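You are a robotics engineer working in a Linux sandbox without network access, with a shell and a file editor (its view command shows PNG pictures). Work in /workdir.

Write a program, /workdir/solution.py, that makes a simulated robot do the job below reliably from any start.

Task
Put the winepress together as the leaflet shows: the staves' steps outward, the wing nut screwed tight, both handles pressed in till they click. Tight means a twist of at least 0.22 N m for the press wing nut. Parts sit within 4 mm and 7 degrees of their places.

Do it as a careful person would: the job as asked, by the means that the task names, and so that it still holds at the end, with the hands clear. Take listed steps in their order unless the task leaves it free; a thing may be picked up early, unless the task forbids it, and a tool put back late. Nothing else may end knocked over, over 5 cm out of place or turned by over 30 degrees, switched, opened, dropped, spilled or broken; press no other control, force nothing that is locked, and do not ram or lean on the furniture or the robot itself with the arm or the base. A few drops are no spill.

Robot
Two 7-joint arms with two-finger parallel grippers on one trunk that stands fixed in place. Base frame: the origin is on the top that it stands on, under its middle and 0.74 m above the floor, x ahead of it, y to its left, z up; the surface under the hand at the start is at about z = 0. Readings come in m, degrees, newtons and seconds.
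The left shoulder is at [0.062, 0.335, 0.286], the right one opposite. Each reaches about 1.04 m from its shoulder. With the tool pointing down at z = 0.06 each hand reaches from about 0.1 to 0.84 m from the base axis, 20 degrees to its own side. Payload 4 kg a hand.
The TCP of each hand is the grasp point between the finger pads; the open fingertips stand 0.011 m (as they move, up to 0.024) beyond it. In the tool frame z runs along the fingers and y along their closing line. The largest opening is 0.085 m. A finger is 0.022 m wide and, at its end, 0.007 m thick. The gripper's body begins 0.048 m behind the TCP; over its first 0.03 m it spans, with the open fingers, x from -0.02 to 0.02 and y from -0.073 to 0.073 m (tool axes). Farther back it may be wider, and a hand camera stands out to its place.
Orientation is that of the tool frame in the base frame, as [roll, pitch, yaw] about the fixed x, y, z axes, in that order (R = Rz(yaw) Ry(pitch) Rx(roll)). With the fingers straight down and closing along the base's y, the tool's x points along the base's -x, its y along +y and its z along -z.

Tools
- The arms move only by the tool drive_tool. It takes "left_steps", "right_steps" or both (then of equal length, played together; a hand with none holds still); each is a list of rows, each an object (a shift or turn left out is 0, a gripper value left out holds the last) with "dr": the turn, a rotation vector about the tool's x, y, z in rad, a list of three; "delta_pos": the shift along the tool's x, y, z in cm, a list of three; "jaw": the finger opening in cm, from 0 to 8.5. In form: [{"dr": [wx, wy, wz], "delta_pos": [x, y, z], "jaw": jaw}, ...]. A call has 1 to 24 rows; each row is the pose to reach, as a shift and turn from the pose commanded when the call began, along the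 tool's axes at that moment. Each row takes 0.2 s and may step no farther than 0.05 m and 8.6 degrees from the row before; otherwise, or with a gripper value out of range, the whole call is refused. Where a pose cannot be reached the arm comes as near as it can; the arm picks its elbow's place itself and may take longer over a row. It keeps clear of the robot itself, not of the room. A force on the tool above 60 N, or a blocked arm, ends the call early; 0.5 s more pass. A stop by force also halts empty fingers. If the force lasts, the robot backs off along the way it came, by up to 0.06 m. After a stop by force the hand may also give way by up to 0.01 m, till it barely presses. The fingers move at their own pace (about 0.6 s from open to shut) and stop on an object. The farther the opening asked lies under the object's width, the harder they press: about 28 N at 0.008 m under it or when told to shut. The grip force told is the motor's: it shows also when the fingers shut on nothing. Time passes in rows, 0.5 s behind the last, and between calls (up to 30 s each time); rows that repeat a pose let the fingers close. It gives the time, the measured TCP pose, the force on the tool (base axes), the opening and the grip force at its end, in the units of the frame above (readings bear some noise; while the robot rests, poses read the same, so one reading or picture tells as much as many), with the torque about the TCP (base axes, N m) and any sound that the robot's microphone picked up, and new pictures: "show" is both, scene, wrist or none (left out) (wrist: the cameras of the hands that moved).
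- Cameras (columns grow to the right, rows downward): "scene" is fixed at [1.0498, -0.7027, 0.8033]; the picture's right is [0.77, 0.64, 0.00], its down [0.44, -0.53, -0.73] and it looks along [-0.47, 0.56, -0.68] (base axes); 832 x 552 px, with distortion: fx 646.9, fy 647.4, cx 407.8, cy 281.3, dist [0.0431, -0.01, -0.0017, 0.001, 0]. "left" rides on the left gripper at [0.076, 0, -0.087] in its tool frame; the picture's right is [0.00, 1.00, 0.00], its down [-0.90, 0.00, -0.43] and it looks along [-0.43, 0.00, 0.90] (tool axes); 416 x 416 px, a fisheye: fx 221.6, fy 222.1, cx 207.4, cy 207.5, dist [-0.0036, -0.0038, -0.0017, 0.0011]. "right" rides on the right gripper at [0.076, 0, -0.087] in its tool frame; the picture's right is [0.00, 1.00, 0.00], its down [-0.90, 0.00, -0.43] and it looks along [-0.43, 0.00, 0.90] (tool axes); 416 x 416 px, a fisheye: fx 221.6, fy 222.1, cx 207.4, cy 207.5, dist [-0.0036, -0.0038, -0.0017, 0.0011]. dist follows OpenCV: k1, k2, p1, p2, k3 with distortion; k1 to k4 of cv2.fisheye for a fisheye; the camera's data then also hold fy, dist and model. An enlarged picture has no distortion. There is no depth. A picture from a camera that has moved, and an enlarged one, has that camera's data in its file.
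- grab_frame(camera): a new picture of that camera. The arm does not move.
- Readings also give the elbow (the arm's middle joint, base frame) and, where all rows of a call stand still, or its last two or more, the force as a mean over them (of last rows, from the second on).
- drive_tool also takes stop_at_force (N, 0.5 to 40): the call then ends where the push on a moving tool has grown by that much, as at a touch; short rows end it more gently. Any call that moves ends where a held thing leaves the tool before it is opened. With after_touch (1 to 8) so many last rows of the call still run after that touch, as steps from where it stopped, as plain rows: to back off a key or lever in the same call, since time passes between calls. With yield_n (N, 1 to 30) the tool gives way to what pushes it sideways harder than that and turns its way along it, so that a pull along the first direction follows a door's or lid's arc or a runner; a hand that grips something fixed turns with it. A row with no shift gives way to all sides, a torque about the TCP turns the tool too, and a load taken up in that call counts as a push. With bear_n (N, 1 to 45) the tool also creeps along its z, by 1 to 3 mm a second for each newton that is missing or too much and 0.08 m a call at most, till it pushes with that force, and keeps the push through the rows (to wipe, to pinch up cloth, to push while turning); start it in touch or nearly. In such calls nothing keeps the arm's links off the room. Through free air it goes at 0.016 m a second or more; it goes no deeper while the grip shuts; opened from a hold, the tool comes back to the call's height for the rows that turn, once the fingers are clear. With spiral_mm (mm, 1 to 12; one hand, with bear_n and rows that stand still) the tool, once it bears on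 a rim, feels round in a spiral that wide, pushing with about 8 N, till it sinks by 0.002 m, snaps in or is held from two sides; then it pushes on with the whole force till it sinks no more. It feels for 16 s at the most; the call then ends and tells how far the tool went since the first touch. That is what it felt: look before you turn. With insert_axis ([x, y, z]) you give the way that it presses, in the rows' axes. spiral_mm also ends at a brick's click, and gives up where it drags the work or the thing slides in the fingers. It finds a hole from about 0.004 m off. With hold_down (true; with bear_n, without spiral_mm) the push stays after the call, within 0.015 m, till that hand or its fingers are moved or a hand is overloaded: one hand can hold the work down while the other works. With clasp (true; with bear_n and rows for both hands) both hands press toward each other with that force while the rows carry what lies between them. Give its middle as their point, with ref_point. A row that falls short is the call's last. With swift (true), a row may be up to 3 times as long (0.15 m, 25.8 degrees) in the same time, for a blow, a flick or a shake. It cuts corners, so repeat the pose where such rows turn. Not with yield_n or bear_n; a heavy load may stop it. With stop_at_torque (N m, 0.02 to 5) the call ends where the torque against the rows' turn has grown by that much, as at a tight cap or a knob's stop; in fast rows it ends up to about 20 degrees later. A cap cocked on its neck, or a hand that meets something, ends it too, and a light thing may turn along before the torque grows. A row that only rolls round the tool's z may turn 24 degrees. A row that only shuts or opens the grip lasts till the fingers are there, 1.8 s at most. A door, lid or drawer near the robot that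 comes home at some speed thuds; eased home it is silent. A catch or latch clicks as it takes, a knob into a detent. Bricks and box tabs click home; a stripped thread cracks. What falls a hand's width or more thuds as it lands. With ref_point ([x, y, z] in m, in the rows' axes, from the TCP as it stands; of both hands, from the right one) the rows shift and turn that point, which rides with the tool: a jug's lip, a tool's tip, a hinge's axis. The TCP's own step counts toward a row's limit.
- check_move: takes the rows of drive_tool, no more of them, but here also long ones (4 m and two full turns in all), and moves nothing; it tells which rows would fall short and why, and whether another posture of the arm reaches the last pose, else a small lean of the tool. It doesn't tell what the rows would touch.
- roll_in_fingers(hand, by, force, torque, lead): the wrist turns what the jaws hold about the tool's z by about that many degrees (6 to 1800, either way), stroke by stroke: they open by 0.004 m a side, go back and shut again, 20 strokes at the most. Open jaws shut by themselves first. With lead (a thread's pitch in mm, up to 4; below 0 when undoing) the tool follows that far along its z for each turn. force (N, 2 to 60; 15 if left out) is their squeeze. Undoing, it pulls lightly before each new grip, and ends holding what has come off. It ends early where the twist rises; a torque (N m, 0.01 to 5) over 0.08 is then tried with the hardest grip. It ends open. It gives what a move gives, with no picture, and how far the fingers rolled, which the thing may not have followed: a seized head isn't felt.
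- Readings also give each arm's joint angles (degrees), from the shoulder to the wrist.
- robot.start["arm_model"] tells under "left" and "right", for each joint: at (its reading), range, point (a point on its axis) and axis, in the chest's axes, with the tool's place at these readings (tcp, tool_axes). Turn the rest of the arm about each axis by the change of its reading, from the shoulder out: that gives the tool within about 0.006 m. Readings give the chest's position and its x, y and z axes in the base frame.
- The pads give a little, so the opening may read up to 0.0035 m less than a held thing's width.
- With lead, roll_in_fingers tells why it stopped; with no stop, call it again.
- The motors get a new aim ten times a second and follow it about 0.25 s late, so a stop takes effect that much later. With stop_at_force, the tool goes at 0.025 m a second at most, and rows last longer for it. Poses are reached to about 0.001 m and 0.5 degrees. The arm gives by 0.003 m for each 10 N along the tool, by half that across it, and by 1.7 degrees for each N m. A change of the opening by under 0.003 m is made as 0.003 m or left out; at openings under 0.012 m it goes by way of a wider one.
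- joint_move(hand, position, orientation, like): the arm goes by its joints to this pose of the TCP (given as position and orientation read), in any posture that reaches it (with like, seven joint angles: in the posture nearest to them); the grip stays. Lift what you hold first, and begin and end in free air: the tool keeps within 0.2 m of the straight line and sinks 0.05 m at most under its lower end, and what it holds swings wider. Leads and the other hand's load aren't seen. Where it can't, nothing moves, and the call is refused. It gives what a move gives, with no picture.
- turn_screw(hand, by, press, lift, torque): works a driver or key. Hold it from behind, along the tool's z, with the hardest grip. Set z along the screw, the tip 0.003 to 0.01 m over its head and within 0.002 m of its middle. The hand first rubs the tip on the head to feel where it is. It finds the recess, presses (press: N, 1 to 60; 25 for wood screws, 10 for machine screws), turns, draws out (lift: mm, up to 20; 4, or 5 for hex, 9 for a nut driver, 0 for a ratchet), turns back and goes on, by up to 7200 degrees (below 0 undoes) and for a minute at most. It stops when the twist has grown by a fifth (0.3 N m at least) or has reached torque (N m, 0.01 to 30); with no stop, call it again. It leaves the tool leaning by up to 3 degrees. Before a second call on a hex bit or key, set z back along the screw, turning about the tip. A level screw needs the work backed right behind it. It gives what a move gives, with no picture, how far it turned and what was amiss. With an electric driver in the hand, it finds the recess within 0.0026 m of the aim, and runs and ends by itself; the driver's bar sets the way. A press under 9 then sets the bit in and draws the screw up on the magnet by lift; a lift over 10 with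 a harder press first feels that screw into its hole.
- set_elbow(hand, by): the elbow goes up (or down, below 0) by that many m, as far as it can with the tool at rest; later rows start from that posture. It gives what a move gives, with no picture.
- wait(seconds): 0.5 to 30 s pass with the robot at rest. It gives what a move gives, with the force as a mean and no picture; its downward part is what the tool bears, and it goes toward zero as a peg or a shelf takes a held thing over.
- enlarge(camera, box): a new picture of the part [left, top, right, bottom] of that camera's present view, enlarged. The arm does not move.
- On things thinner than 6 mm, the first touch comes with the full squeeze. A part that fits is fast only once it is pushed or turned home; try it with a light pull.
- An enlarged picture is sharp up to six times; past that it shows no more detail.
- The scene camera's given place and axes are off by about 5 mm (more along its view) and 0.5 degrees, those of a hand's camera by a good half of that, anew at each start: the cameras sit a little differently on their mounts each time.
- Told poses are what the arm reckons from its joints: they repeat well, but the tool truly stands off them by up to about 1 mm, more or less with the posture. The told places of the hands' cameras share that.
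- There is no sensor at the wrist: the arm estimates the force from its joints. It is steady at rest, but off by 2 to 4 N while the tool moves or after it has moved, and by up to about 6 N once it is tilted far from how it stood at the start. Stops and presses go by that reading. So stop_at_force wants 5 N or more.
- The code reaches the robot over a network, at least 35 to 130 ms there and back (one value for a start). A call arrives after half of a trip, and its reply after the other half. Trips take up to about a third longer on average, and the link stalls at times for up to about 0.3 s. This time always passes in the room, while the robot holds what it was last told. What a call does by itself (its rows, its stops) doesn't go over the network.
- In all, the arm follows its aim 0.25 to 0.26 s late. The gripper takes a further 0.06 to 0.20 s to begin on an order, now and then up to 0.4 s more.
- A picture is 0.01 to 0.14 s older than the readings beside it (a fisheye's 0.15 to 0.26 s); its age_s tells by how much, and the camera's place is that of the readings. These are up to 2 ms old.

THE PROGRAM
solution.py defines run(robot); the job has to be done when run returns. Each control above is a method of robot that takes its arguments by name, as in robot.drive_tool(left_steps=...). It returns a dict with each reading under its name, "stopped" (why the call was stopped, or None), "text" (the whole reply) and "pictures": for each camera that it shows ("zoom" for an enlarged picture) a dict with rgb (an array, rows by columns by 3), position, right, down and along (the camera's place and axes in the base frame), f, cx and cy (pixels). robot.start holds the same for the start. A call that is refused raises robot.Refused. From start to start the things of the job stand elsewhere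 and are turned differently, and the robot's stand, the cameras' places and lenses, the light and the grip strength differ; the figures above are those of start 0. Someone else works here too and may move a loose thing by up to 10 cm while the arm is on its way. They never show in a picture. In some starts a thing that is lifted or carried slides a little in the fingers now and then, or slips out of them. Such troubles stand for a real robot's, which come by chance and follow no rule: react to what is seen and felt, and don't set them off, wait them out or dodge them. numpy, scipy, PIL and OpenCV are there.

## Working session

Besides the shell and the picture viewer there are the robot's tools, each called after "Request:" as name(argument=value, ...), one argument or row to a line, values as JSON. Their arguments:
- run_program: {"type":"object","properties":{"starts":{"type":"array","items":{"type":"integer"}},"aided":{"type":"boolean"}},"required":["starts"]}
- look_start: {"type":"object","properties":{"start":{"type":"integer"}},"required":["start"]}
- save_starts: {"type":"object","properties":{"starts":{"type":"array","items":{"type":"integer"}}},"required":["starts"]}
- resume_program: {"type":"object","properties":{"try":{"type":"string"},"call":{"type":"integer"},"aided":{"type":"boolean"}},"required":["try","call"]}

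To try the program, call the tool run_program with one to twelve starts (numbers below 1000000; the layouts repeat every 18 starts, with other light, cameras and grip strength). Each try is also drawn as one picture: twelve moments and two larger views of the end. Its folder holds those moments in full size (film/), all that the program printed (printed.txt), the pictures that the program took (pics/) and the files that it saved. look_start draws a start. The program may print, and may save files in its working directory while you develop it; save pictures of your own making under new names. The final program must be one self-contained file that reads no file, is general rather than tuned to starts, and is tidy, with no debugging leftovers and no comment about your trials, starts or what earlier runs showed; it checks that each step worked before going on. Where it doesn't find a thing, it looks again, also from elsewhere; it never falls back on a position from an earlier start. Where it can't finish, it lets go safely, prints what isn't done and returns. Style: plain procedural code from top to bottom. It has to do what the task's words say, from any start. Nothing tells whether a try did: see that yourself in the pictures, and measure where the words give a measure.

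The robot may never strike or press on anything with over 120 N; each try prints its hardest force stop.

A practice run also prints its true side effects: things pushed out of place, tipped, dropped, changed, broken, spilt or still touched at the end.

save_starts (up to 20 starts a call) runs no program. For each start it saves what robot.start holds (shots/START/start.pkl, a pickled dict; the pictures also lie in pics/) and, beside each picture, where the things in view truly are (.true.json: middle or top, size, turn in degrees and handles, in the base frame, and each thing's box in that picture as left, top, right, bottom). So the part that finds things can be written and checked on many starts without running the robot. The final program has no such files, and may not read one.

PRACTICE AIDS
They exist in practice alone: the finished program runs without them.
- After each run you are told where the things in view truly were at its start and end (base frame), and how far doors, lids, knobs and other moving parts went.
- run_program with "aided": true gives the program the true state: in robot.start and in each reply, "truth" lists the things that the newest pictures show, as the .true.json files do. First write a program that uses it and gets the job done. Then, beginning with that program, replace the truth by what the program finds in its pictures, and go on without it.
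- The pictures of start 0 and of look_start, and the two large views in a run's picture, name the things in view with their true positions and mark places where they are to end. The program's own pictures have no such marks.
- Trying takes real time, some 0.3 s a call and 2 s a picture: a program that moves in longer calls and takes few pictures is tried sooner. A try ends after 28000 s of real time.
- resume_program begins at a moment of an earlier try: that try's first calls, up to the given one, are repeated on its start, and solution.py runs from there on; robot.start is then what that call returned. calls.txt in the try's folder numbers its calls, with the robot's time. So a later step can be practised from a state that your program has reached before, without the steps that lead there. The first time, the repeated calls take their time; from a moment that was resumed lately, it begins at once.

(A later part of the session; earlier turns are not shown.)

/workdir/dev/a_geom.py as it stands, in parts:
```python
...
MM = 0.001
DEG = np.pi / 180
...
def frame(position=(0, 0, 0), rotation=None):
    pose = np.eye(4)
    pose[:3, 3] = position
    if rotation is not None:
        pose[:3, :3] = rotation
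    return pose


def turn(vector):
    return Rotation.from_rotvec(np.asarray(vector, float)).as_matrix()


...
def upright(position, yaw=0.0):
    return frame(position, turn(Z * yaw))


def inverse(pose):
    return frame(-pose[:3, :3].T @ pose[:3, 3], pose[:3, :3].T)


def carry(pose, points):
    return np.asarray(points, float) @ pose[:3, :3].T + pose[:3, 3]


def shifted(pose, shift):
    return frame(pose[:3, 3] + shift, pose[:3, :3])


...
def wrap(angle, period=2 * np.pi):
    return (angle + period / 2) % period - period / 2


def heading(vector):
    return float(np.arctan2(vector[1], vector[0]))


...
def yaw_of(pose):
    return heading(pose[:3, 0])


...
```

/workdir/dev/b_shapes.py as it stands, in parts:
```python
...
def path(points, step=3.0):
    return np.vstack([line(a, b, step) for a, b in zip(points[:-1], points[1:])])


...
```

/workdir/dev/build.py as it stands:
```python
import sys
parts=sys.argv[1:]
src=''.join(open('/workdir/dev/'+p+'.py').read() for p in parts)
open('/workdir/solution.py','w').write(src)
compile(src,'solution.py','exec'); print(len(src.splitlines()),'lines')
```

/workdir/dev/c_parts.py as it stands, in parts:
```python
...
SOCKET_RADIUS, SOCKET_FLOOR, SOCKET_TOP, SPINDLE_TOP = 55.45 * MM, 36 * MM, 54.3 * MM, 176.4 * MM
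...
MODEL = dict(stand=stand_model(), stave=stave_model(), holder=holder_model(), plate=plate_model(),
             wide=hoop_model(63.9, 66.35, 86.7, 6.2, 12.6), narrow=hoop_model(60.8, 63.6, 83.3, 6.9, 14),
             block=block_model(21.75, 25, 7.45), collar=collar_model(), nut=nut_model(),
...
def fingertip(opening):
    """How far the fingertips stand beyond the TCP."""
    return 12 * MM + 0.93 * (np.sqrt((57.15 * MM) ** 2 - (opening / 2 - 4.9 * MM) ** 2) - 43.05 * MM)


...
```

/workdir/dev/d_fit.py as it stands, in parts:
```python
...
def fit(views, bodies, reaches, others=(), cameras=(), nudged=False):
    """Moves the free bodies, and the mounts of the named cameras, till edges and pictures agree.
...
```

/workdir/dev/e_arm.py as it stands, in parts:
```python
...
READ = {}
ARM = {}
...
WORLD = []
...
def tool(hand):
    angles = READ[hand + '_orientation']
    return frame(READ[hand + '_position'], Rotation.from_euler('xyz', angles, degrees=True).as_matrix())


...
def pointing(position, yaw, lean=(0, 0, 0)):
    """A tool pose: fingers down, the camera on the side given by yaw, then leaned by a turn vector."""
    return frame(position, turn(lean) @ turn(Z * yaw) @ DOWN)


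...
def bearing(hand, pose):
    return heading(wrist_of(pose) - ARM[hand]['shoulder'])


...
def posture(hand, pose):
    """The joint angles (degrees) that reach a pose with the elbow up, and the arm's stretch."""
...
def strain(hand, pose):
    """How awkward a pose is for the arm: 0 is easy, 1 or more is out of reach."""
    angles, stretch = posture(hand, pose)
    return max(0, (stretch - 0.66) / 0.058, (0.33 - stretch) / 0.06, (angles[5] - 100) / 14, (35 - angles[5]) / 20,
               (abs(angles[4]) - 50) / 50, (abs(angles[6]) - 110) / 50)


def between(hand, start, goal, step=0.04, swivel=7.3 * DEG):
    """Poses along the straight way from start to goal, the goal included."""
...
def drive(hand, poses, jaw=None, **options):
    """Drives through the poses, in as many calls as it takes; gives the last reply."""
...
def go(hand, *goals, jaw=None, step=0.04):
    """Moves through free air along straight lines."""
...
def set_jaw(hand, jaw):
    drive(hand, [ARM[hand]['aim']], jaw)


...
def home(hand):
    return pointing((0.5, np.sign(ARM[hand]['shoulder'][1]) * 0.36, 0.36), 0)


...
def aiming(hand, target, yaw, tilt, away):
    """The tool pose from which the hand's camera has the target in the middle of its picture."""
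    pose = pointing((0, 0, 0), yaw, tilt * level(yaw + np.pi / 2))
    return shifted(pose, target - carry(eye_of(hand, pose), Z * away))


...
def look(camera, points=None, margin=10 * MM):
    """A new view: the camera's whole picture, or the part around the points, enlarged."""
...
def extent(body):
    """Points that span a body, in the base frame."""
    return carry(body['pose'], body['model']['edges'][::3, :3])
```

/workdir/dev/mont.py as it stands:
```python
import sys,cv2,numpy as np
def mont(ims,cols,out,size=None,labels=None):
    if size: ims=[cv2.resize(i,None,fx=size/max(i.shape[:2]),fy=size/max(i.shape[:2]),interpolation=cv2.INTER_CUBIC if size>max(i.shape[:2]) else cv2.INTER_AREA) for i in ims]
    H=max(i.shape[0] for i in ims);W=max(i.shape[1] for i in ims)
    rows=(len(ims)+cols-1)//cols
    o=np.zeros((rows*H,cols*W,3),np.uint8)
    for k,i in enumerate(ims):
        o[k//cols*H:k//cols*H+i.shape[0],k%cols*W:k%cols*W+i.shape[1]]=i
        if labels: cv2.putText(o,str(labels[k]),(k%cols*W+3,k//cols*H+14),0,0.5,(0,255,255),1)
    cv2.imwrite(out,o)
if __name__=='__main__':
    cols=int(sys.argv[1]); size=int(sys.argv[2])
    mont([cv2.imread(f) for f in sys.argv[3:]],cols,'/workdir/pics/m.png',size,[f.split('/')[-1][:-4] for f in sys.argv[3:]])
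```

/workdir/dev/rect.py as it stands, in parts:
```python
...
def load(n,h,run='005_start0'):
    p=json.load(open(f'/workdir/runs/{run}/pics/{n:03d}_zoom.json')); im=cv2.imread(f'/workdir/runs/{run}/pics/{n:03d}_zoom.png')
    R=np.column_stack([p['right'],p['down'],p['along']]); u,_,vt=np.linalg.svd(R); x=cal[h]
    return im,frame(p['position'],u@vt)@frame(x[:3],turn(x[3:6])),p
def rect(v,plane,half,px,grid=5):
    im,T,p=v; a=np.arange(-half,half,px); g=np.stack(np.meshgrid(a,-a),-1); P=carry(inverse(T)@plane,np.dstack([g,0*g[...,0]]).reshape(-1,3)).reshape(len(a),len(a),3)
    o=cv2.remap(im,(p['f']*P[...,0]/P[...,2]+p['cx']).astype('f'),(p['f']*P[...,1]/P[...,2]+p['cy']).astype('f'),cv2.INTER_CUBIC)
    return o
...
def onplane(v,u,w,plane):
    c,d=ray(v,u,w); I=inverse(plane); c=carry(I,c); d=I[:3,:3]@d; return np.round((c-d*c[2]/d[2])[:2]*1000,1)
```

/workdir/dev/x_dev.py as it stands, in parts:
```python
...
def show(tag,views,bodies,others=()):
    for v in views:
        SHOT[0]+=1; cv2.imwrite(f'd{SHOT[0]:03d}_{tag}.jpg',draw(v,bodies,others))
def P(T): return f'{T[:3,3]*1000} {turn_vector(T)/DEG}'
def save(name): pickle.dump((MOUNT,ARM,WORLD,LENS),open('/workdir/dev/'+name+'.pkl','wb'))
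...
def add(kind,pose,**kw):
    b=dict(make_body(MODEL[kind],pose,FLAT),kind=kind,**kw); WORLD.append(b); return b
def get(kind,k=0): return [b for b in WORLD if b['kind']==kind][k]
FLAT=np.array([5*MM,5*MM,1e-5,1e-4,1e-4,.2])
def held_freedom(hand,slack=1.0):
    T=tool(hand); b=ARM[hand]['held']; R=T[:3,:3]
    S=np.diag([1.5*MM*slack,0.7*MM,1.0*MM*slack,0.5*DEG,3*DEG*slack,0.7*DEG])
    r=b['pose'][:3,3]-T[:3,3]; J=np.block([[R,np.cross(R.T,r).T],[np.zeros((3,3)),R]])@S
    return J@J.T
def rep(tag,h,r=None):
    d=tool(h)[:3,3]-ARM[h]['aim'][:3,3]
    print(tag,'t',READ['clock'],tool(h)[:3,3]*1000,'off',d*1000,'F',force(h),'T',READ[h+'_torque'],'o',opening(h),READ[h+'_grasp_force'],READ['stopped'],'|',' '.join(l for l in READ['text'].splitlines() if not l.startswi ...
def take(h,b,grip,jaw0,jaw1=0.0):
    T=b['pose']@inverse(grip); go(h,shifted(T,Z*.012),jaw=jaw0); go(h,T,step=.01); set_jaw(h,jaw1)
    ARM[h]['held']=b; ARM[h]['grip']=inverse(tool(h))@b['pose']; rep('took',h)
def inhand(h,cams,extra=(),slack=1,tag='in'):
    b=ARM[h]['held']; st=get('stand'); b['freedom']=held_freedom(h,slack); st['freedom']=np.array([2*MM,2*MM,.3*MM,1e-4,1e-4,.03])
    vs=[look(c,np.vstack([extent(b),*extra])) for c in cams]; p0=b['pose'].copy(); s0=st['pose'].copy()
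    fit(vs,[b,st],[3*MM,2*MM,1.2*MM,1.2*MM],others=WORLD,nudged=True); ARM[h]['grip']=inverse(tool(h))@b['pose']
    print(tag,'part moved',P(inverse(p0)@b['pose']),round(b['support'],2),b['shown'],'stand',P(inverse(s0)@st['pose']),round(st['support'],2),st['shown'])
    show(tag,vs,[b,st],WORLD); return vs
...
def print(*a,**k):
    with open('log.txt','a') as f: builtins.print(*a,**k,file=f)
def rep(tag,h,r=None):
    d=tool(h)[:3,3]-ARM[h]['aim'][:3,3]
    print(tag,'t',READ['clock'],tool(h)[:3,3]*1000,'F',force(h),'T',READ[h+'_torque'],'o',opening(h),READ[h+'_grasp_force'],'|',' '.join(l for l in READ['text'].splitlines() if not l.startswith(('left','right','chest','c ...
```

```bash
cd /workdir; cut -c1-150 runs/012_start0/log.txt | grep -v ^took; tail -1 runs/012_start0/calls.txt
```

```text
[16.2, 46.5, -23.9, 66.6, 18.7, 70.5, 74.8] [-27.79  43.35   0.    68.68   0.54  68.    86.5 ]
in part moved [-0.01 -0.65  1.25] [-0.04  0.04 -0.22] 0.96 248 stand [-0.05 -0.09 -0.16] [ 0. -0. -0.] 0.95 347
  rel [ 1.7  -0.56 20.  ] [-0.24  0.14  0.25]
z t 147.6 [582.  -58.  158.1] F [-0.3  0.7  0. ] T [-0.33, -0.07, -0.12] o 0.0109 28.3 | stopped in row 1 (right hand): the force on the tool changed 
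  rel [ 2.37 -0.54 18.7 ] [-0.24  0.14  0.25]
spiral t 165.7 [579.4 -58.  139.7] F [-1.3 -3.3  8.8] T [-0.35, 0.09, -0.06] o 0.0109 28.0 | the right tool went since the first touch: [-0.0018, 0.00
  rel [0.9  0.07 0.34] [-0.44 -0.35 -1.24]
[32.9, 43.2, 4.7, 69.1, -3.4, 67.9, -57.8] [-30.69  42.55   0.    70.39  -0.    67.06 -60.39]
in part moved [ 0.33  0.39 -0.39] [ 0.61  0.26 -1.5 ] 0.91 171 stand [ 0.99  0.63 -0.45] [ 0.   -0.   -0.52] 0.98 344
  rel [ 0.58  2.68 20.94] [-0.09 -0.14  0.1 ]
z t 186.9 [556.8 -35.  140.9] F [1.1 1.8 5.4] T [-0.09, 0.01, -0.06] o 0.0109 27.8 | 
  rel [0.49 1.73 0.33] [-0.19 -0.05  0.  ]
[31.6, 40.0, -2.1, 75.4, 1.8, 64.4, -28.2] [-33.05  39.21   0.    76.78   0.3   63.7  -27.38]
in part moved [ 0.75 -0.84  0.27] [ 0.14 -0.1  -0.94] 0.97 179 stand [-0.02 -0.51 -0.18] [-0.   -0.    0.02] 0.98 320
  rel [-2.48  0.63 20.75] [ 0.03 -0.01 -0.05]
z t 204.8 [526.3 -31.4 159.1] F [ 0.6  0.5 -0.2] T [-0.2, 0.05, -0.04] o 0.0109 27.7 | stopped in row 1 (right hand): the force on the tool changed by
  rel [-2.15 -0.01 18.65] [ 0.03 -0.01 -0.05]
spiral t 211.6 [526.7 -28.7 141.2] F [0.9 1.1 1.1] T [-0.24, 0.17, -0.02] o 0.0109 27.5 | the right tool went since the first touch: [0.0004, 0.0024, 
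  rel [ 1.04 -0.13  0.77] [ 0.34 -0.3  -0.15]
[27.5, 36.7, -9.7, 82.8, 6.6, 60.9, 3.0] [-33.53  35.43   0.    84.29  -0.05  59.99   7.99]
in part moved [ 0.4  -0.83  0.59] [ 0.22 -0.21 -1.21] 0.98 232 stand [-0.13  0.35 -0.14] [ 0.   -0.    0.02] 0.98 282
  rel [ 0.65 -0.01 21.11] [ 0.32 -0.11 -0.24]
z t 232.2 [496.3 -42.9 140.8] F [0.2 1.  0.7] T [-0.38, 0.02, -0.09] o 0.0109 27.9 | stopped in row 1 (right hand): the force on the tool changed by a
  rel [ 0.09 -0.12  1.61] [-0.08 -0.02 -0.14]
[20.7, 34.2, -17.2, 88.6, 11.0, 59.0, 37.5] [-31.79  32.14   0.    90.23  -0.17  57.64  46.6 ]
in part moved [-0.34 -1.35  1.34] [0.4  0.19 0.99] 0.96 177 stand [-0.31  0.2   0.14] [ 0.    0.   -0.08] 0.98 262
  rel [ 0.23  0.33 21.15] [ 0.09 -0.31  0.15]
z t 254.5 [481.4 -71.4 140.6] F [-0.6 -0.1  0.7] T [-0.02, -0.11, 0.15] o 0.0109 27.5 | stopped in row 1 (right hand): the force on the tool changed b
  rel [-0.55 -0.03  1.95] [ 0.19 -0.21  0.15]
[14.0, 33.2, -22.0, 91.7, 14.3, 57.6, 72.7] [-28.41  30.52   0.    93.35   0.15  55.84  84.7 ]
in part moved [-0.22  0.37  0.36] [ 0.28  0.4  -0.48] 0.95 185 stand [ 0.94  0.84 -0.03] [-0.   -0.    0.03] 0.97 266
  rel [-0.03  0.55 19.9 ] [ 0.17 -0.19 -0.02]
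z t 279.1 [ 485.9 -103.1  141.1] F [-1.1  0.7  0.6] T [-0.21, -0.07, -0.21] o 0.0109 27.9 | stopped in row 1 (right hand): the force on the tool chang
  rel [-0.75  0.57  0.8 ] [ 0.17 -0.09 -0.02]
181 286.0 s drive_tool
```

```bash
cd /workdir; grep -n "upright" dev/m2.py dev/m3.py | cut -c1-260
```

```text
dev/m2.py:6:B=lambda f,p,y:make_body(f(P),upright(p,y*DEG),FLAT)
dev/m2.py:12:v=load(111,'left'); pl=upright([0,0,.022]); a,b=onplane(v,46,171,pl),onplane(v,411,188,pl); print(a,b)
dev/m2.py:14:v=load(121,'left'); pl=upright([0,0,.024]); a,b=onplane(v,153,269,pl),onplane(v,345,85,pl); print(a,b,distance(a,b),distance(onplane(v,128,291,pl),onplane(v,370,61,pl)))
dev/m3.py:10:v=rect.load(130,'left'); pl=upright([0,0,.018])
dev/m3.py:22:Q=dict(s=11,h=10,r=6); it=[(items[0][0][:2],make_body(sock(Q),upright([*rect.onplane(v,*uv,pl)/1000,.008]),FLAT),sock,()) for uv in((306,266),(319,65))]
```

```bash
cd /workdir; python3 - <<'E'
import sys; sys.path.insert(0,'dev')
import rect, numpy as np
from a_geom import *
pl=upright([0,0,.022]); v=rect.load(111,'left'); a,b=rect.onplane(v,46,171,pl),rect.onplane(v,411,188,pl); print('narrow',(a+b)/2,np.degrees(heading(b-a)))
pl=upright([0,0,.024]); v=rect.load(121,'left'); a,b=rect.onplane(v,153,269,pl),rect.onplane(v,345,85,pl); print('nut',(a+b)/2,np.degrees(heading(b-a)))
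E
sed -n 8,21p dev/m3.py | cut -c1-330
```

```text
narrow [486.8  291.05] -92.90206940617094
nut [678.8 371.3] -45.97402296708695
    return make_model([circle(p.r1,p.z1,16),circle(p.rt,0,8),circle(p.r5,p.z5,16)],[drum(p.r0,0,p.z1),drum(p.r2,p.z1,p.z5),drum(p.r3,p.z3,p.z4),drum(p.r1,p.z1,p.z1+1)],prof)
P=dict(r0=5,z1=10,r1=9,r2=8,z2=16,r3=10.7,z3=31,r4=11,z4=43,r5=8.5,z5=49,rt=4)
v=rect.load(130,'left'); pl=upright([0,0,.018])
items=[]
for (a,b) in (((228,322),(177,168)),):
    A,B=rect.onplane(v,*a,pl),rect.onplane(v,*b,pl); print(A,B,distance(A,B))
    d=unit(np.r_[B-A,3]); body=make_body(handle(P),frame([*A/1000,.016],swing(Z,d)),np.array([5e-3]*3+[.1]*3))
    items.append(([V(130,'left'),V(135,'left'),V(116,'left')],body,handle,()))
joint_shape(P,[n for n in P if n not in('z2','z3','z4')],items,reach=2*MM,rounds=6)
print(body['pose'][:3,2])
ims=[draw(vv,[body],k=3) for vv in items[0][0][:2]]
# sockets
def sock(P):
    p=NS(**P); return make_model([rectangle(-p.s,p.s,-p.s,p.s,p.h,2),rectangle(-p.s,p.s,-p.s,p.s,0,2),circle(p.r,p.h,20)],[box(-p.s,p.s,-p.s,p.s,0,p.h)])
```

```bash
cd /workdir; cat > dev/x4.py <<'E'

def refine(h,b,yaw=None,away=.26,free=None):
    mid=carry(b['pose'],b['model']['middle']); p=aiming(h,mid,bearing(h,pointing(mid,0)) if yaw is None else yaw,0,away)
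    go(h,frame([*tool(h)[:2,3],.3],tool(h)[:3,:3]),frame([*p[:2,3],.3],p[:3,:3]),p)
    v=look(h,extent(b)); p0=b['pose'].copy(); b['freedom']=FLAT if free is None else free; fit([v],[b],[5*MM,3*MM,2*MM,1.2*MM],others=WORLD); print('seen',P(inverse(p0)@b['pose']),b['support']); show('see',[v],[b],WORLD)
def run(robot):
    load(robot,'s2'); h='left'; st=get('stand')
    for kind,pose,z in (('wide',upright((.651,.173,.008),87*DEG),76),('narrow',upright((.4868,.291,.008),87*DEG),114)):
        b=add(kind,pose); refine(h,b)
        r=79 if kind=='wide' else 76.5
        goal=st['pose']@frame(Z*z*MM)
        opts=[(inverse(upright((0,0,0),a)@pointing((r*MM,0,26.5*MM),0)),goal@upright((0,0,0),c)) for a in (0,np.pi) for c in (0,np.pi)]
        grip,goal=min(opts,key=lambda o:strain(h,b['pose']@inverse(o[0]))+strain(h,o[1]@inverse(o[0])))
        T=b['pose']@inverse(grip); go(h,shifted(T,Z*.1),jaw=.035); take(h,b,grip,.035)
        go(h,shifted(T,Z*.03)); rep('lifted',h)
        b['freedom']=held_freedom(h,2); vs=[look(c,extent(b)) for c in (h,'scene')]; p0=b['pose'].copy(); fit(vs,[b],[8*MM,5*MM,3*MM,1.2*MM],others=WORLD); show('lift',vs,[b],WORLD); print('droop',P(inverse(p0)@b['pose']),b['support']); ARM[h]['grip']=inverse(tool(h))@b['pose']
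        G=goal@inverse(ARM[h]['grip']); top=(190-z)*MM
        go(h,shifted(T,Z*.2),shifted(G,Z*top),shifted(G,Z*(142-z)*MM)); rep('hover',h); print(READ['left_joint angles'])
        inhand(h,[h,'scene'],[extent(st)]); G=st['pose']@upright(Z*z*MM,round(wrap(yaw_of(goal)-yaw_of(st['pose']))/np.pi)*np.pi)@inverse(ARM[h]['grip']); goal=G@ARM[h]['grip']
        go(h,shifted(G,Z*(140-z)*MM))
        drive(h,between(h,ARM[h]['aim'],shifted(G,Z*-2*MM),.02),stop_at_force=6); rep('down',h); print('  rel',P(inverse(goal)@b['pose']))
        inhand(h,[h,'scene'],[extent(st)]); print('  rel',P(inverse(goal)@b['pose']))
        ARM[h]['held']=None; set_jaw(h,.03); rep('open',h); go(h,shifted(tool(h),Z*.13))
        vs=[look(c,extent(b)) for c in (h,'scene')]; b['freedom']=np.array([3*MM]*3+[.05]*3); fit(vs,[b],[3*MM,1.2*MM],others=WORLD); show('end',vs,[b],WORLD); print('end',P(inverse(goal)@b['pose']),b['support'])
    go(h,home(h))
    save('s3')
E
python3 dev/build.py a_geom b_shapes c_parts d_fit e_arm x_dev x4
```

```text
795 lines
```

Request:
resume_program(
  try="012_start0",
  call=181,
  aided=true,
)

```text
start 0: the program ran to its end; ended at 338 s after 42 calls; force stops 0; side effects: none; picture: runs/013_start0/film.png
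truly, at the start (base frame, m): winepress stand middle [0.525, -0.076, 0.088], turned -119.0 degrees; oak stave middle [0.685, -0.467, 0.058], turned 0.0 degrees; oak stave middle [0.685, -0.411, 0.058], turned 0.0 degrees; oak stave middle [0.685, -0.355, 0.058], turned 0.0 degrees; oak stave middle [0.685, -0.299, 0.058], turned 0.0 degrees; oak stave middle [0.685, -0.243, 0.058], turned 0.0 degrees; oak stave middle [0.615, -0.467, 0.058], turned 0.0 degrees; oak stave middle [0.615, -0.411, 0.058], turned 0.0 degrees; oak stave middle [0.615, -0.355, 0.058], turned 0.0 degrees; oak stave middle [0.615, -0.299, 0.058], turned 0.0 degrees; oak stave middle [0.615, -0.243, 0.058], turned 0.0 degrees; press plate middle [0.459, -0.47, 0.031], turned -175.0 degrees; press block middle [0.487, -0.382, 0.021], turned 106.0 degrees; press block middle [0.515, -0.257, 0.021], turned 90.0 degrees; thrust collar middle [0.417, -0.289, 0.013], turned 126.0 degrees; wide hoop middle [0.651, 0.173, 0.015], turned 87.0 degrees
truly, at the end (base frame, m): winepress stand middle [0.525, -0.076, 0.088], turned -120.0 degrees; oak stave middle [0.482, -0.103, 0.086], turned -156.0 degrees; oak stave middle [0.478, -0.069, 0.086], turned 168.0 degrees; oak stave middle [0.495, -0.04, 0.086], turned 132.0 degrees; oak stave middle [0.526, -0.026, 0.086], turned 96.0 degrees; oak stave middle [0.56, -0.033, 0.086], turned 61.0 degrees; oak stave middle [0.583, -0.058, 0.086], turned 24.0 degrees; oak stave middle [0.586, -0.092, 0.086], turned -12.0 degrees; oak stave middle [0.569, -0.122, 0.086], turned -47.0 degrees; oak stave middle [0.538, -0.136, 0.086], turned -84.0 degrees; oak stave middle [0.505, -0.129, 0.086], turned -119.0 degrees; press plate middle [0.459, -0.47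, 0.031], turned -175.0 degrees; press block middle [0.487, -0.382, 0.021], turned 106.0 degrees; press block middle [0.515, -0.257, 0.021], turned 90.0 degrees; thrust collar middle [0.417, -0.289, 0.013], turned 126.0 degrees; wide hoop middle [0.532, -0.08, 0.083], turned 60.0 degrees
```

```bash
cd /workdir; cut -c1-170 runs/013_start0/log.txt; tail -1 runs/013_start0/calls.txt; python3 dev/mont.py 6 330 runs/013_start0/d*.jpg
```

```text
seen [-0.27 -0.46  0.  ] [0.   0.   0.24] 0.9570628426947096
took t 297.1 [654.7 251.8  34.9] F [-1.1 -0.1  3. ] T [-0.03, -0.04, -0.12] o 0.014 27.5 | 
lifted t 298.1 [654.5 251.5  64.8] F [-1.2  0.3  0.5] T [-0.1, -0.11, -0.07] o 0.014 27.8 | 
droop [ 0.14 -0.35  0.78] [-0.   -0.13 -0.53] 0.9561402847922561
hover t 301.9 [570.4 -12.6 166.5] F [0.  1.  0.7] T [-0.18, 0.16, 0.14] o 0.014 27.5 | 
[39.1, 48.2, 12.3, 59.0, -9.7, 73.7, -88.6]
in part moved [0.71 0.46 0.25] [0.11 0.05 0.1 ] 0.94 303 stand [-1.34 -1.16  0.24] [-0.    0.    0.03] 0.95 536
down t 306.3 [571.  -11.6 102.4] F [-0.8  1.5  5.5] T [-0.04, 0.02, 0.12] o 0.014 28.1 | 
  rel [ 0.25 -0.07  1.38] [0.01 0.12 0.03]
in part moved [-0.17 -0.43  0.56] [ 0.38 -0.21  0.54] 0.86 216 stand [0.15 0.48 0.02] [ 0.    0.   -0.05] 0.95 389
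  rel [ 0.08 -0.49  1.94] [ 0.38 -0.09  0.58]
open t 308.1 [570.9 -11.7 102.3] F [-0.2  0.4  1.2] T [-0.05, 0.01, 0.16] o 0.0304 0.0 | 
end [ 0.23 -0.15  1.13] [-0.06 -0.25  0.6 ] 0.9035015192990891
seen [ 0.72 -1.08 -0.  ] [-0.    0.    0.45] 0.910394265232975
took t 320.7 [484.3 215.1  34.6] F [0.3 0.9 2.1] T [-0.27, 0.05, -0.11] o 0.014 28.1 | 
lifted t 321.7 [484.4 215.3  64.4] F [-0.5  1.2  0. ] T [-0.37, 0.07, -0.06] o 0.014 27.5 | 
droop [ 1.56 -0.07 -0.51] [-0.18 -0.19 -0.72] 0.9085002215396878
hover t 329.2 [571.6 -12.9 169.4] F [-0.4  1.   0.5] T [-0.18, 0.03, 0.06] o 0.014 27.7 | 
[38.7, 48.0, 11.2, 58.8, -8.6, 73.7, -89.1]
in part moved [-2.23  0.59  0.82] [0.09 0.28 0.37] 0.93 304 stand [ 0.01 -0.54 -0.08] [-0.    0.    0.08] 0.94 505
down t 332.1 [569.8 -14.2 140.3] F [0.3 0.8 4.6] T [-0.02, 0.06, 0.03] o 0.014 27.8 | 
  rel [0.13 0.14 0.9 ] [ 0.01 -0.11  0.01]
in part moved [-0.15 -0.22 -0.3 ] [ 0.02 -0.04 -0.11] 0.91 261 stand [ 0.11  0.17 -0.01] [0.   0.   0.01] 0.95 474
  rel [-0.03 -0.09  0.6 ] [ 0.04 -0.15 -0.09]
open t 333.5 [569.5 -14.1 138. ] F [0.  0.7 1.4] T [-0.16, 0.19, -0.03] o 0.0304 0.1 | 
end [0.49 0.61 1.46] [-0.08 -0.02  0.44] 0.8711339726797944
223 338.2 s drive_tool
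```

View /workdir/pics/m.png

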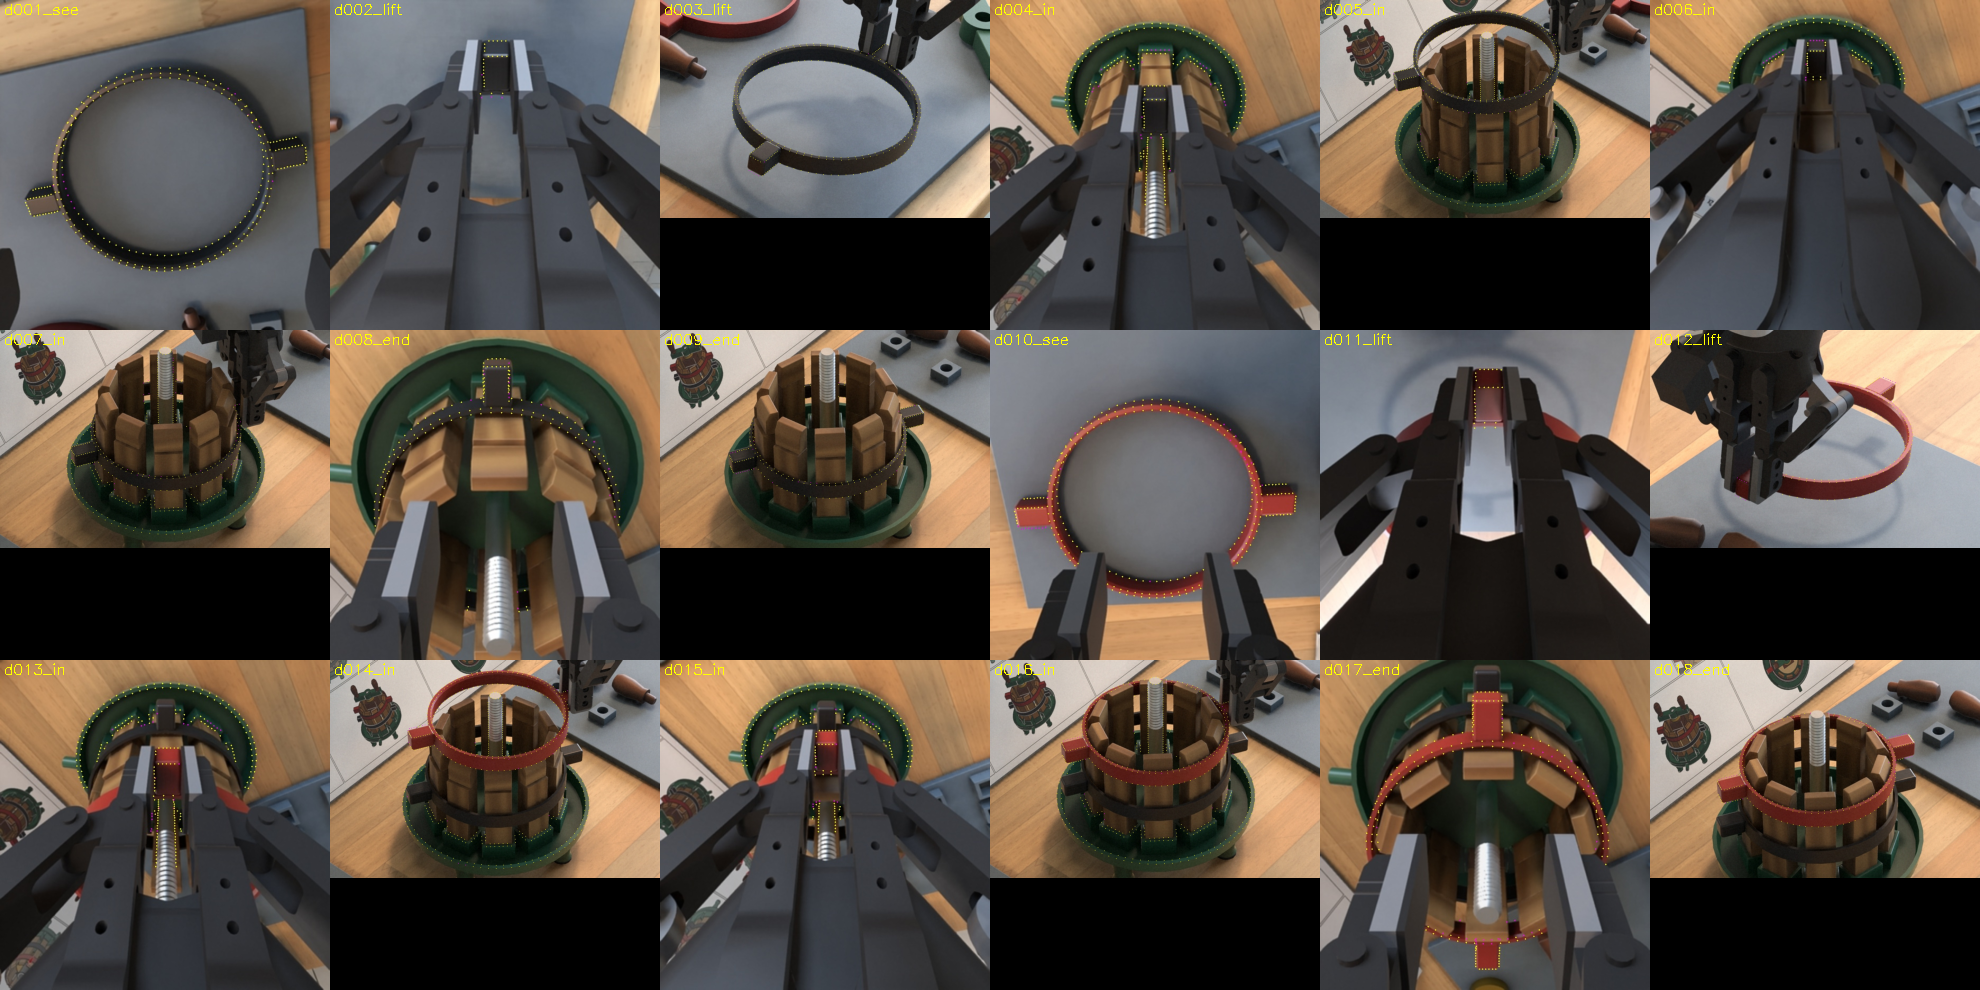

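```bash
cd /workdir; python3 - <<'E'
s=open('/workdir/dev/x4.py').read()
open('/workdir/dev/x_dev.py','a').write(s[:s.index('def run')])
E
sed -i 's/wide=hoop_model(63.9, 66.35, 86.7, 6.2, 12.6), narrow=hoop_model(60.8, 63.6, 83.3, 6.9, 14)/wide=hoop_model(63.9, 66.35, 86.7, 6.7, 13.4), narrow=hoop_model(60.8, 63.6, 83.3, 6.9, 14)/' dev/c_parts.py
cat > dev/x5.py <<'E'

def run(robot):
    load(robot,'s3'); h='right'; st=get('stand')
    for kind,pose,z,tip,w,off in (('plate',upright((.459,-.47,.008)),54,36,30,0),('block',upright((.487,-.382,.008),106*DEG),99,12,44,1.5),('block',upright((.515,-.257,.008),90*DEG),124,8,44,2.5),('collar',upright((.417,-.289,.008)),149,1.5,38,0)):
        b=add(kind,pose); refine(h,b)
        goal=st['pose']@frame(Z*z*MM)
        opts=[(inverse(pointing((0,0,tip*MM+fingertip(w*MM)),a*90*DEG)),goal@upright((0,0,0),c*90*DEG)) for a in range(4) for c in range(4)]
        grip,goal=min(opts,key=lambda o:abs(posture(h,b['pose']@inverse(o[0]))[0][6])+abs(posture(h,o[1]@inverse(o[0]))[0][6]))
        T=b['pose']@inverse(grip); go(h,shifted(T,Z*.1),jaw=w*MM+.016); take(h,b,grip,w*MM+.016)
        G=goal@inverse(ARM[h]['grip']); yaw=yaw_of(inverse(st['pose'])@goal)
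        go(h,shifted(T,Z*.22),shifted(G,Z*(230-z)*MM),shifted(G,Z*(182-z)*MM)); rep('hover',h)
        inhand(h,[h,'scene'],[extent(st)]); goal=st['pose']@upright(Z*z*MM,yaw); G=shifted(goal,X*off*MM)@inverse(ARM[h]['grip'])
        go(h,shifted(G,Z*(180-z)*MM)); print('  rel',P(inverse(goal)@b['pose']))
        low=max(-2*MM,SPINDLE_TOP+3*MM-47*MM-G[2,3])
        drive(h,between(h,ARM[h]['aim'],shifted(G,Z*low),.02),stop_at_force=6); rep('down',h); print('  rel',P(inverse(goal)@b['pose']))
        if b['pose'][2,3]>.17:
            drive(h,[ARM[h]['aim']]*2,bear_n=8,spiral_mm=4); rep('spiral',h);print('  rel',P(inverse(goal)@b['pose']))
            drive(h,between(h,ARM[h]['aim'],frame([*ARM[h]['aim'][:2,3],G[2,3]+low],G[:3,:3]),.02),stop_at_force=6); rep('down',h); print('  rel',P(inverse(goal)@b['pose']))
        ARM[h]['held']=None; set_jaw(h,w*MM+.008); rep('open',h); go(h,shifted(tool(h),Z*.11)); b['pose']=goal
        vs=[look(c,extent(b)) for c in (h,'scene')]; b['freedom']=np.array([3*MM]*3+[.05]*3); fit(vs,[b],[3*MM,1.2*MM],others=WORLD); show('end',vs,[b],WORLD); print('end',P(inverse(goal)@b['pose']),b['support'],b['shown'])
    go(h,home(h))
    save('s4')
E
python3 dev/build.py a_geom b_shapes c_parts d_fit e_arm x_dev x5
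```

```text
796 lines
```

Request:
resume_program(
  try="013_start0",
  call=223,
  aided=true,
)

```text
start 0: the program ran to its end; ended at 429 s after 63 calls; force stops 0; side effects: none; picture: runs/014_start0/film.png
truly, at the start (base frame, m): winepress stand middle [0.525, -0.076, 0.088], turned -119.0 degrees; oak stave middle [0.685, -0.467, 0.058], turned 0.0 degrees; oak stave middle [0.685, -0.411, 0.058], turned 0.0 degrees; oak stave middle [0.685, -0.355, 0.058], turned 0.0 degrees; oak stave middle [0.685, -0.299, 0.058], turned 0.0 degrees; oak stave middle [0.685, -0.243, 0.058], turned 0.0 degrees; oak stave middle [0.615, -0.467, 0.058], turned 0.0 degrees; oak stave middle [0.615, -0.411, 0.058], turned 0.0 degrees; oak stave middle [0.615, -0.355, 0.058], turned 0.0 degrees; oak stave middle [0.615, -0.299, 0.058], turned 0.0 degrees; oak stave middle [0.615, -0.243, 0.058], turned 0.0 degrees; press plate middle [0.459, -0.47, 0.031], turned -175.0 degrees; press block middle [0.487, -0.382, 0.021], turned 106.0 degrees; press block middle [0.515, -0.257, 0.021], turned 90.0 degrees; thrust collar middle [0.417, -0.289, 0.013], turned 126.0 degrees; wide hoop middle [0.651, 0.173, 0.015], turned 87.0 degrees
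truly, at the end (base frame, m): winepress stand middle [0.525, -0.076, 0.088], turned -120.0 degrees; oak stave middle [0.482, -0.103, 0.086], turned -156.0 degrees; oak stave middle [0.478, -0.069, 0.086], turned 168.0 degrees; oak stave middle [0.495, -0.04, 0.086], turned 132.0 degrees; oak stave middle [0.526, -0.026, 0.086], turned 96.0 degrees; oak stave middle [0.56, -0.033, 0.086], turned 61.0 degrees; oak stave middle [0.583, -0.058, 0.086], turned 24.0 degrees; oak stave middle [0.586, -0.092, 0.086], turned -12.0 degrees; oak stave middle [0.569, -0.122, 0.086], turned -47.0 degrees; oak stave middle [0.538, -0.136, 0.086], turned -84.0 degrees; oak stave middle [0.505, -0.129, 0.086], turned -119.0 degrees; press plate middle [0.532, -0.081, 0.077], turned -111.0 degrees; press block middle [0.533, -0.081, 0.112], turned 150.0 degrees; press block middle [0.533, -0.08, 0.137], turned 151.0 degrees; thrust collar middle [0.532, -0.08, 0.154], turned -174.0 degrees; wide hoop middle [0.532, -0.08, 0.083], turned 60.0 degrees
```

```bash
cd /workdir; cut -c1-190 runs/014_start0/log.txt; tail -1 runs/014_start0/calls.txt; python3 dev/mont.py 8 250 runs/014_start0/d*{in,end}.jpg
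```

```text
seen [ 0.18  0.58 -0.  ] [-0.  -0.  -0.9] 0.9743759924783559
took t 346.4 [ 459.6 -468.8   68.1] F [-0.3  0.2 -0.2] T [-0.01, -0.12, 0.04] o 0.0296 28.5 | 
hover t 350.8 [532.8 -79.7 242. ] F [-0.5  1.  -0.6] T [-0.23, -0.01, 0.13] o 0.0296 28.0 | 
in part moved [ 0.75  0.77 -0.65] [ 0.2  -0.42 -0.  ] 0.9 278 stand [0.23 0.09 0.26] [ 0.   -0.   -0.12] 0.93 388
  rel [ -0.48  -0.39 126.42] [-0.1  -0.02  0.02]
down t 356.9 [532.8 -80.9 132.7] F [-1.7  1.2 -0.5] T [-0.07, -0.45, 0.0] o 0.0296 27.7 | 
  rel [-0.07 -0.5  18.32] [-0.1  -0.02  0.02]
open t 357.8 [532.7 -81.  132.8] F [-1.7  1.2  0.5] T [-0.06, -0.45, 0.0] o 0.0378 0.0 | 
end [ 0.38 -0.49  0.55] [-0.16 -0.41  0.11] 0.9710171740644506 147
seen [ 0.28 -0.34 -0.  ] [ 0.    0.   -0.28] 0.9790209790209791
took t 369.1 [ 486.8 -381.8   43. ] F [0.6 0.5 0. ] T [-0.01, 0.08, 0.14] o 0.0441 27.5 | 
hover t 373.1 [533.  -80.9 215.9] F [ 0.1  0.  -1.4] T [0.04, 0.07, 0.06] o 0.0441 27.5 | 
in part moved [ 0.09  0.09 -0.61] [ 0.7  -0.28 -0.57] 0.9 214 stand [ 0.07  0.29 -0.22] [-0.  -0.   0.1] 0.89 433
  rel [-1.68 -1.63 80.99] [-0.1  -0.19 -0.22]
down t 378.5 [533.1 -81.8 134.4] F [-0.2  0.2  0.1] T [-0.03, -0.02, 0.0] o 0.0441 28.1 | stopped in row 5 (right hand): the force on the tool changed by as much as was asked; the commanded 
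  rel [-0.68 -0.3   0.39] [ 0.   -0.19 -0.22]
open t 379.8 [534.3 -81.9 134.2] F [-0.8  0.6  0. ] T [-0.03, -0.24, -0.03] o 0.0519 0.1 | 
end [-1.21 -0.13  0.79] [0.11 0.79 0.01] 0.9671174899622849 195
seen [ 0.56 -0.61 -0.  ] [ 0.   -0.   -0.38] 0.992753391136983
took t 390.3 [ 516.  -256.6   39. ] F [-0.4  0.7  0. ] T [-0.1, -0.04, 0.07] o 0.0441 27.7 | 
hover t 394.6 [533.5 -80.8 211.6] F [1.1 1.  0.5] T [-0.17, 0.05, -0.01] o 0.0441 27.9 | 
in part moved [ 0.25 -0.41  0.16] [-1.38 -0.51 -0.25] 0.93 208 stand [ 0.   -0.34 -0.05] [-0.   -0.   -0.03] 0.92 379
  rel [-2.57 -1.65 55.51] [ 0.11  0.2  -0.07]
down t 396.9 [535.9 -79.8 207.2] F [-0.5  0.4  1.1] T [0.04, -0.09, -0.03] o 0.0441 27.1 | stopped in row 1 (right hand): the force on the tool changed by as much as was asked; the commanded
  rel [-2.42 -1.82 53.01] [ 0.12  0.1  -0.18]
spiral t 403.4 [533.6 -80.6 155.2] F [-0.4  1.2  0.5] T [-0.09, -0.29, -0.06] o 0.0441 28.6 | the right tool went since the first touch: [-0.0023, -0.0008, -0.0521] stopped in row 2 (right h
  rel [-0.56 -0.51  1.  ] [-0.88 -0.41  0.02]
down t 404.2 [533.6 -79.7 155.3] F [-1.3  0.   4.7] T [0.04, -0.21, 0.05] o 0.0441 27.5 | 
  rel [-0.38 -0.81  1.11] [0.01 0.1  0.02]
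open t 406.1 [533.4 -79.6 155.3] F [-0.9  0.5 -0.6] T [-0.1, -0.36, 0.01] o 0.0519 0.1 | 
end [-0.91 -0.42  0.74] [0.17 0.64 0.36] 0.981031910692289 226
seen [ 0.8  0.2 -0. ] [ 0. -0. -0.] 0.9697470028123856
took t 416.3 [ 417.5 -288.4   33.3] F [-0.6  1.9 -0.2] T [-0.32, -0.38, 0.04] o 0.0374 27.8 | 
hover t 420.5 [531.1 -80.7 206.4] F [ 0.4  0.5 -1.6] T [-0.03, -0.07, 0.07] o 0.0374 27.4 | 
in part moved [-0.27  0.07 -0.34] [-0.1  -0.19 -0.  ] 0.9 131 stand [-0.05  0.18  0.14] [ 0.    0.   -0.06] 0.95 356
  rel [ 0.08  0.24 31.27] [-0.   -0.09  0.21]
down t 423.6 [532.2 -80.3 174.8] F [-1.   0.6  4. ] T [-0.26, 0.03, 0.0] o 0.0374 27.9 | 
  rel [0.26 0.34 0.67] [-0.   -0.09  0.21]
open t 424.9 [532.2 -80.3 174.7] F [-0.2  1.   0.7] T [-0.23, -0.01, 0.0] o 0.0464 0.0 | 
end [0.25 0.58 0.99] [ 0.55 -0.05 -0.  ] 0.9726775956284153 183
286 429.0 s drive_tool
```

View /workdir/pics/m.png

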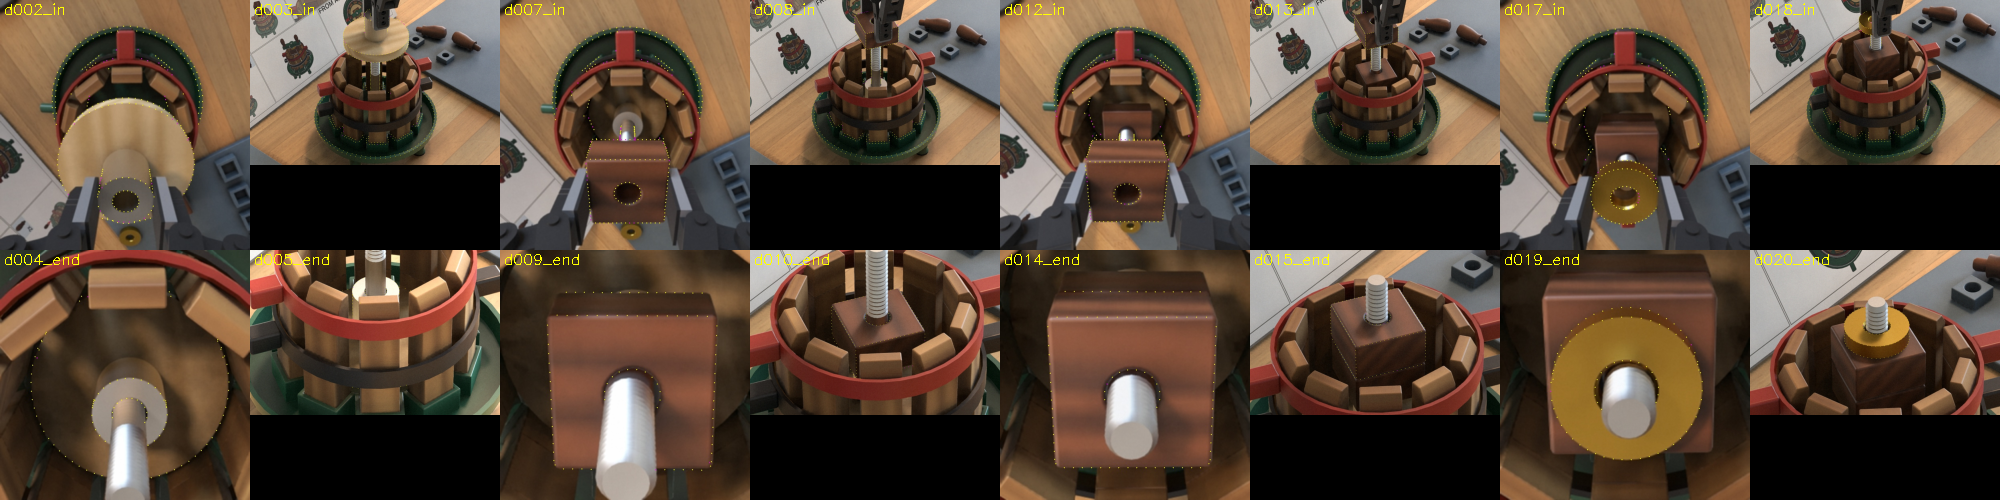

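```bash
cd /workdir; cat > dev/x6.py <<'E'

def run(robot):
    load(robot,'s4'); h='left'; st=get('stand')
    b=add('nut',upright((.6788,.3713,.008),-46*DEG)); refine(h,b,free=np.array([5*MM,5*MM,1*MM,.03,.03,.2]))
    grip=min([inverse(pointing((0,0,3*MM+fingertip(.032)),a)) for a in (0,np.pi)],key=lambda g:abs(posture(h,b['pose']@inverse(g))[0][6]))
    T=b['pose']@inverse(grip); go(h,shifted(T,Z*.1),jaw=.05); take(h,b,grip,.05)
    axis=st['pose'][:3,3]; y0=bearing(h,pointing(axis+Z*.2,0))+90*DEG
    G=pointing(axis+Z*(182*MM+27*MM),y0)
    go(h,shifted(T,Z*.22),shifted(G,Z*.04),G); rep('hover',h)
    inhand(h,[h,'scene'],[extent(st)]); axis=st['pose'][:3,3]; G=upright(axis,yaw_of(b['pose']))@inverse(ARM[h]['grip'])
    go(h,shifted(G,Z*.18))
    drive(h,between(h,ARM[h]['aim'],shifted(G,Z*.168),.02),stop_at_force=6); rep('down',h); print('  rel',P(inverse(st['pose'])@b['pose']))
    for n in range(16):
        A=ARM[h]['aim']; rows=[A@frame((0,0,0),turn(Z*k*15*DEG)) for k in range(1,13)]
        drive(h,rows,bear_n=5,stop_at_torque=.15); rep(f'stroke{n}',h); print('  rel',P(inverse(st['pose'])@b['pose']))
        if n in (0,1,2,5) or READ['stopped']: inhand(h,[h,'scene'],[extent(st)]); print('  rel',P(inverse(st['pose'])@b['pose']))
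        if READ['stopped']: break
        ARM[h]['held']=None; set_jaw(h,.044); z=tool(h)[2,3]; A=frame([*G[:2,3],z],G[:3,:3]); B=A@frame((0,0,0),turn(Z*np.pi))
        ARM[h]['aim']=tool(h)
        go(h,shifted(B,Z*.02),shifted(A,Z*.02),A); set_jaw(h,0); ARM[h]['held']=b; b['pose']=tool(h)@ARM[h]['grip']
    save('s5')
E
python3 dev/build.py a_geom b_shapes c_parts d_fit e_arm x_dev x6
```

```text
795 lines
```

Request:
resume_program(
  try="014_start0",
  call=286,
  aided=true,
)

```text
start 0: the program ran to its end; ended at 694 s after 124 calls; force stops 0; side effects: fp nut is still touched; picture: runs/015_start0/film.png
truly, at the start (base frame, m): winepress stand middle [0.525, -0.076, 0.088], turned -119.0 degrees; oak stave middle [0.685, -0.467, 0.058], turned 0.0 degrees; oak stave middle [0.685, -0.411, 0.058], turned 0.0 degrees; oak stave middle [0.685, -0.355, 0.058], turned 0.0 degrees; oak stave middle [0.685, -0.299, 0.058], turned 0.0 degrees; oak stave middle [0.685, -0.243, 0.058], turned 0.0 degrees; oak stave middle [0.615, -0.467, 0.058], turned 0.0 degrees; oak stave middle [0.615, -0.411, 0.058], turned 0.0 degrees; oak stave middle [0.615, -0.355, 0.058], turned 0.0 degrees; oak stave middle [0.615, -0.299, 0.058], turned 0.0 degrees; oak stave middle [0.615, -0.243, 0.058], turned 0.0 degrees; press plate middle [0.459, -0.47, 0.031], turned -175.0 degrees; press block middle [0.487, -0.382, 0.021], turned 106.0 degrees; press block middle [0.515, -0.257, 0.021], turned 90.0 degrees; thrust collar middle [0.417, -0.289, 0.013], turned 126.0 degrees; wide hoop middle [0.651, 0.173, 0.015], turned 87.0 degrees
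truly, at the end (base frame, m): winepress stand middle [0.525, -0.076, 0.088], turned -120.0 degrees; oak stave middle [0.482, -0.103, 0.086], turned -156.0 degrees; oak stave middle [0.478, -0.069, 0.086], turned 168.0 degrees; oak stave middle [0.495, -0.04, 0.086], turned 132.0 degrees; oak stave middle [0.526, -0.026, 0.086], turned 96.0 degrees; oak stave middle [0.56, -0.033, 0.086], turned 61.0 degrees; oak stave middle [0.583, -0.058, 0.086], turned 24.0 degrees; oak stave middle [0.586, -0.092, 0.086], turned -12.0 degrees; oak stave middle [0.569, -0.122, 0.086], turned -47.0 degrees; oak stave middle [0.538, -0.136, 0.086], turned -84.0 degrees; oak stave middle [0.505, -0.129, 0.086], turned -119.0 degrees; press plate middle [0.532, -0.081, 0.077], turned -111.0 degrees; press block middle [0.533, -0.081, 0.112], turned 150.0 degrees; press block middle [0.533, -0.08, 0.137], turned 151.0 degrees; thrust collar middle [0.532, -0.08, 0.154], turned -174.0 degrees; wide hoop middle [0.532, -0.08, 0.083], turned 60.0 degrees
```

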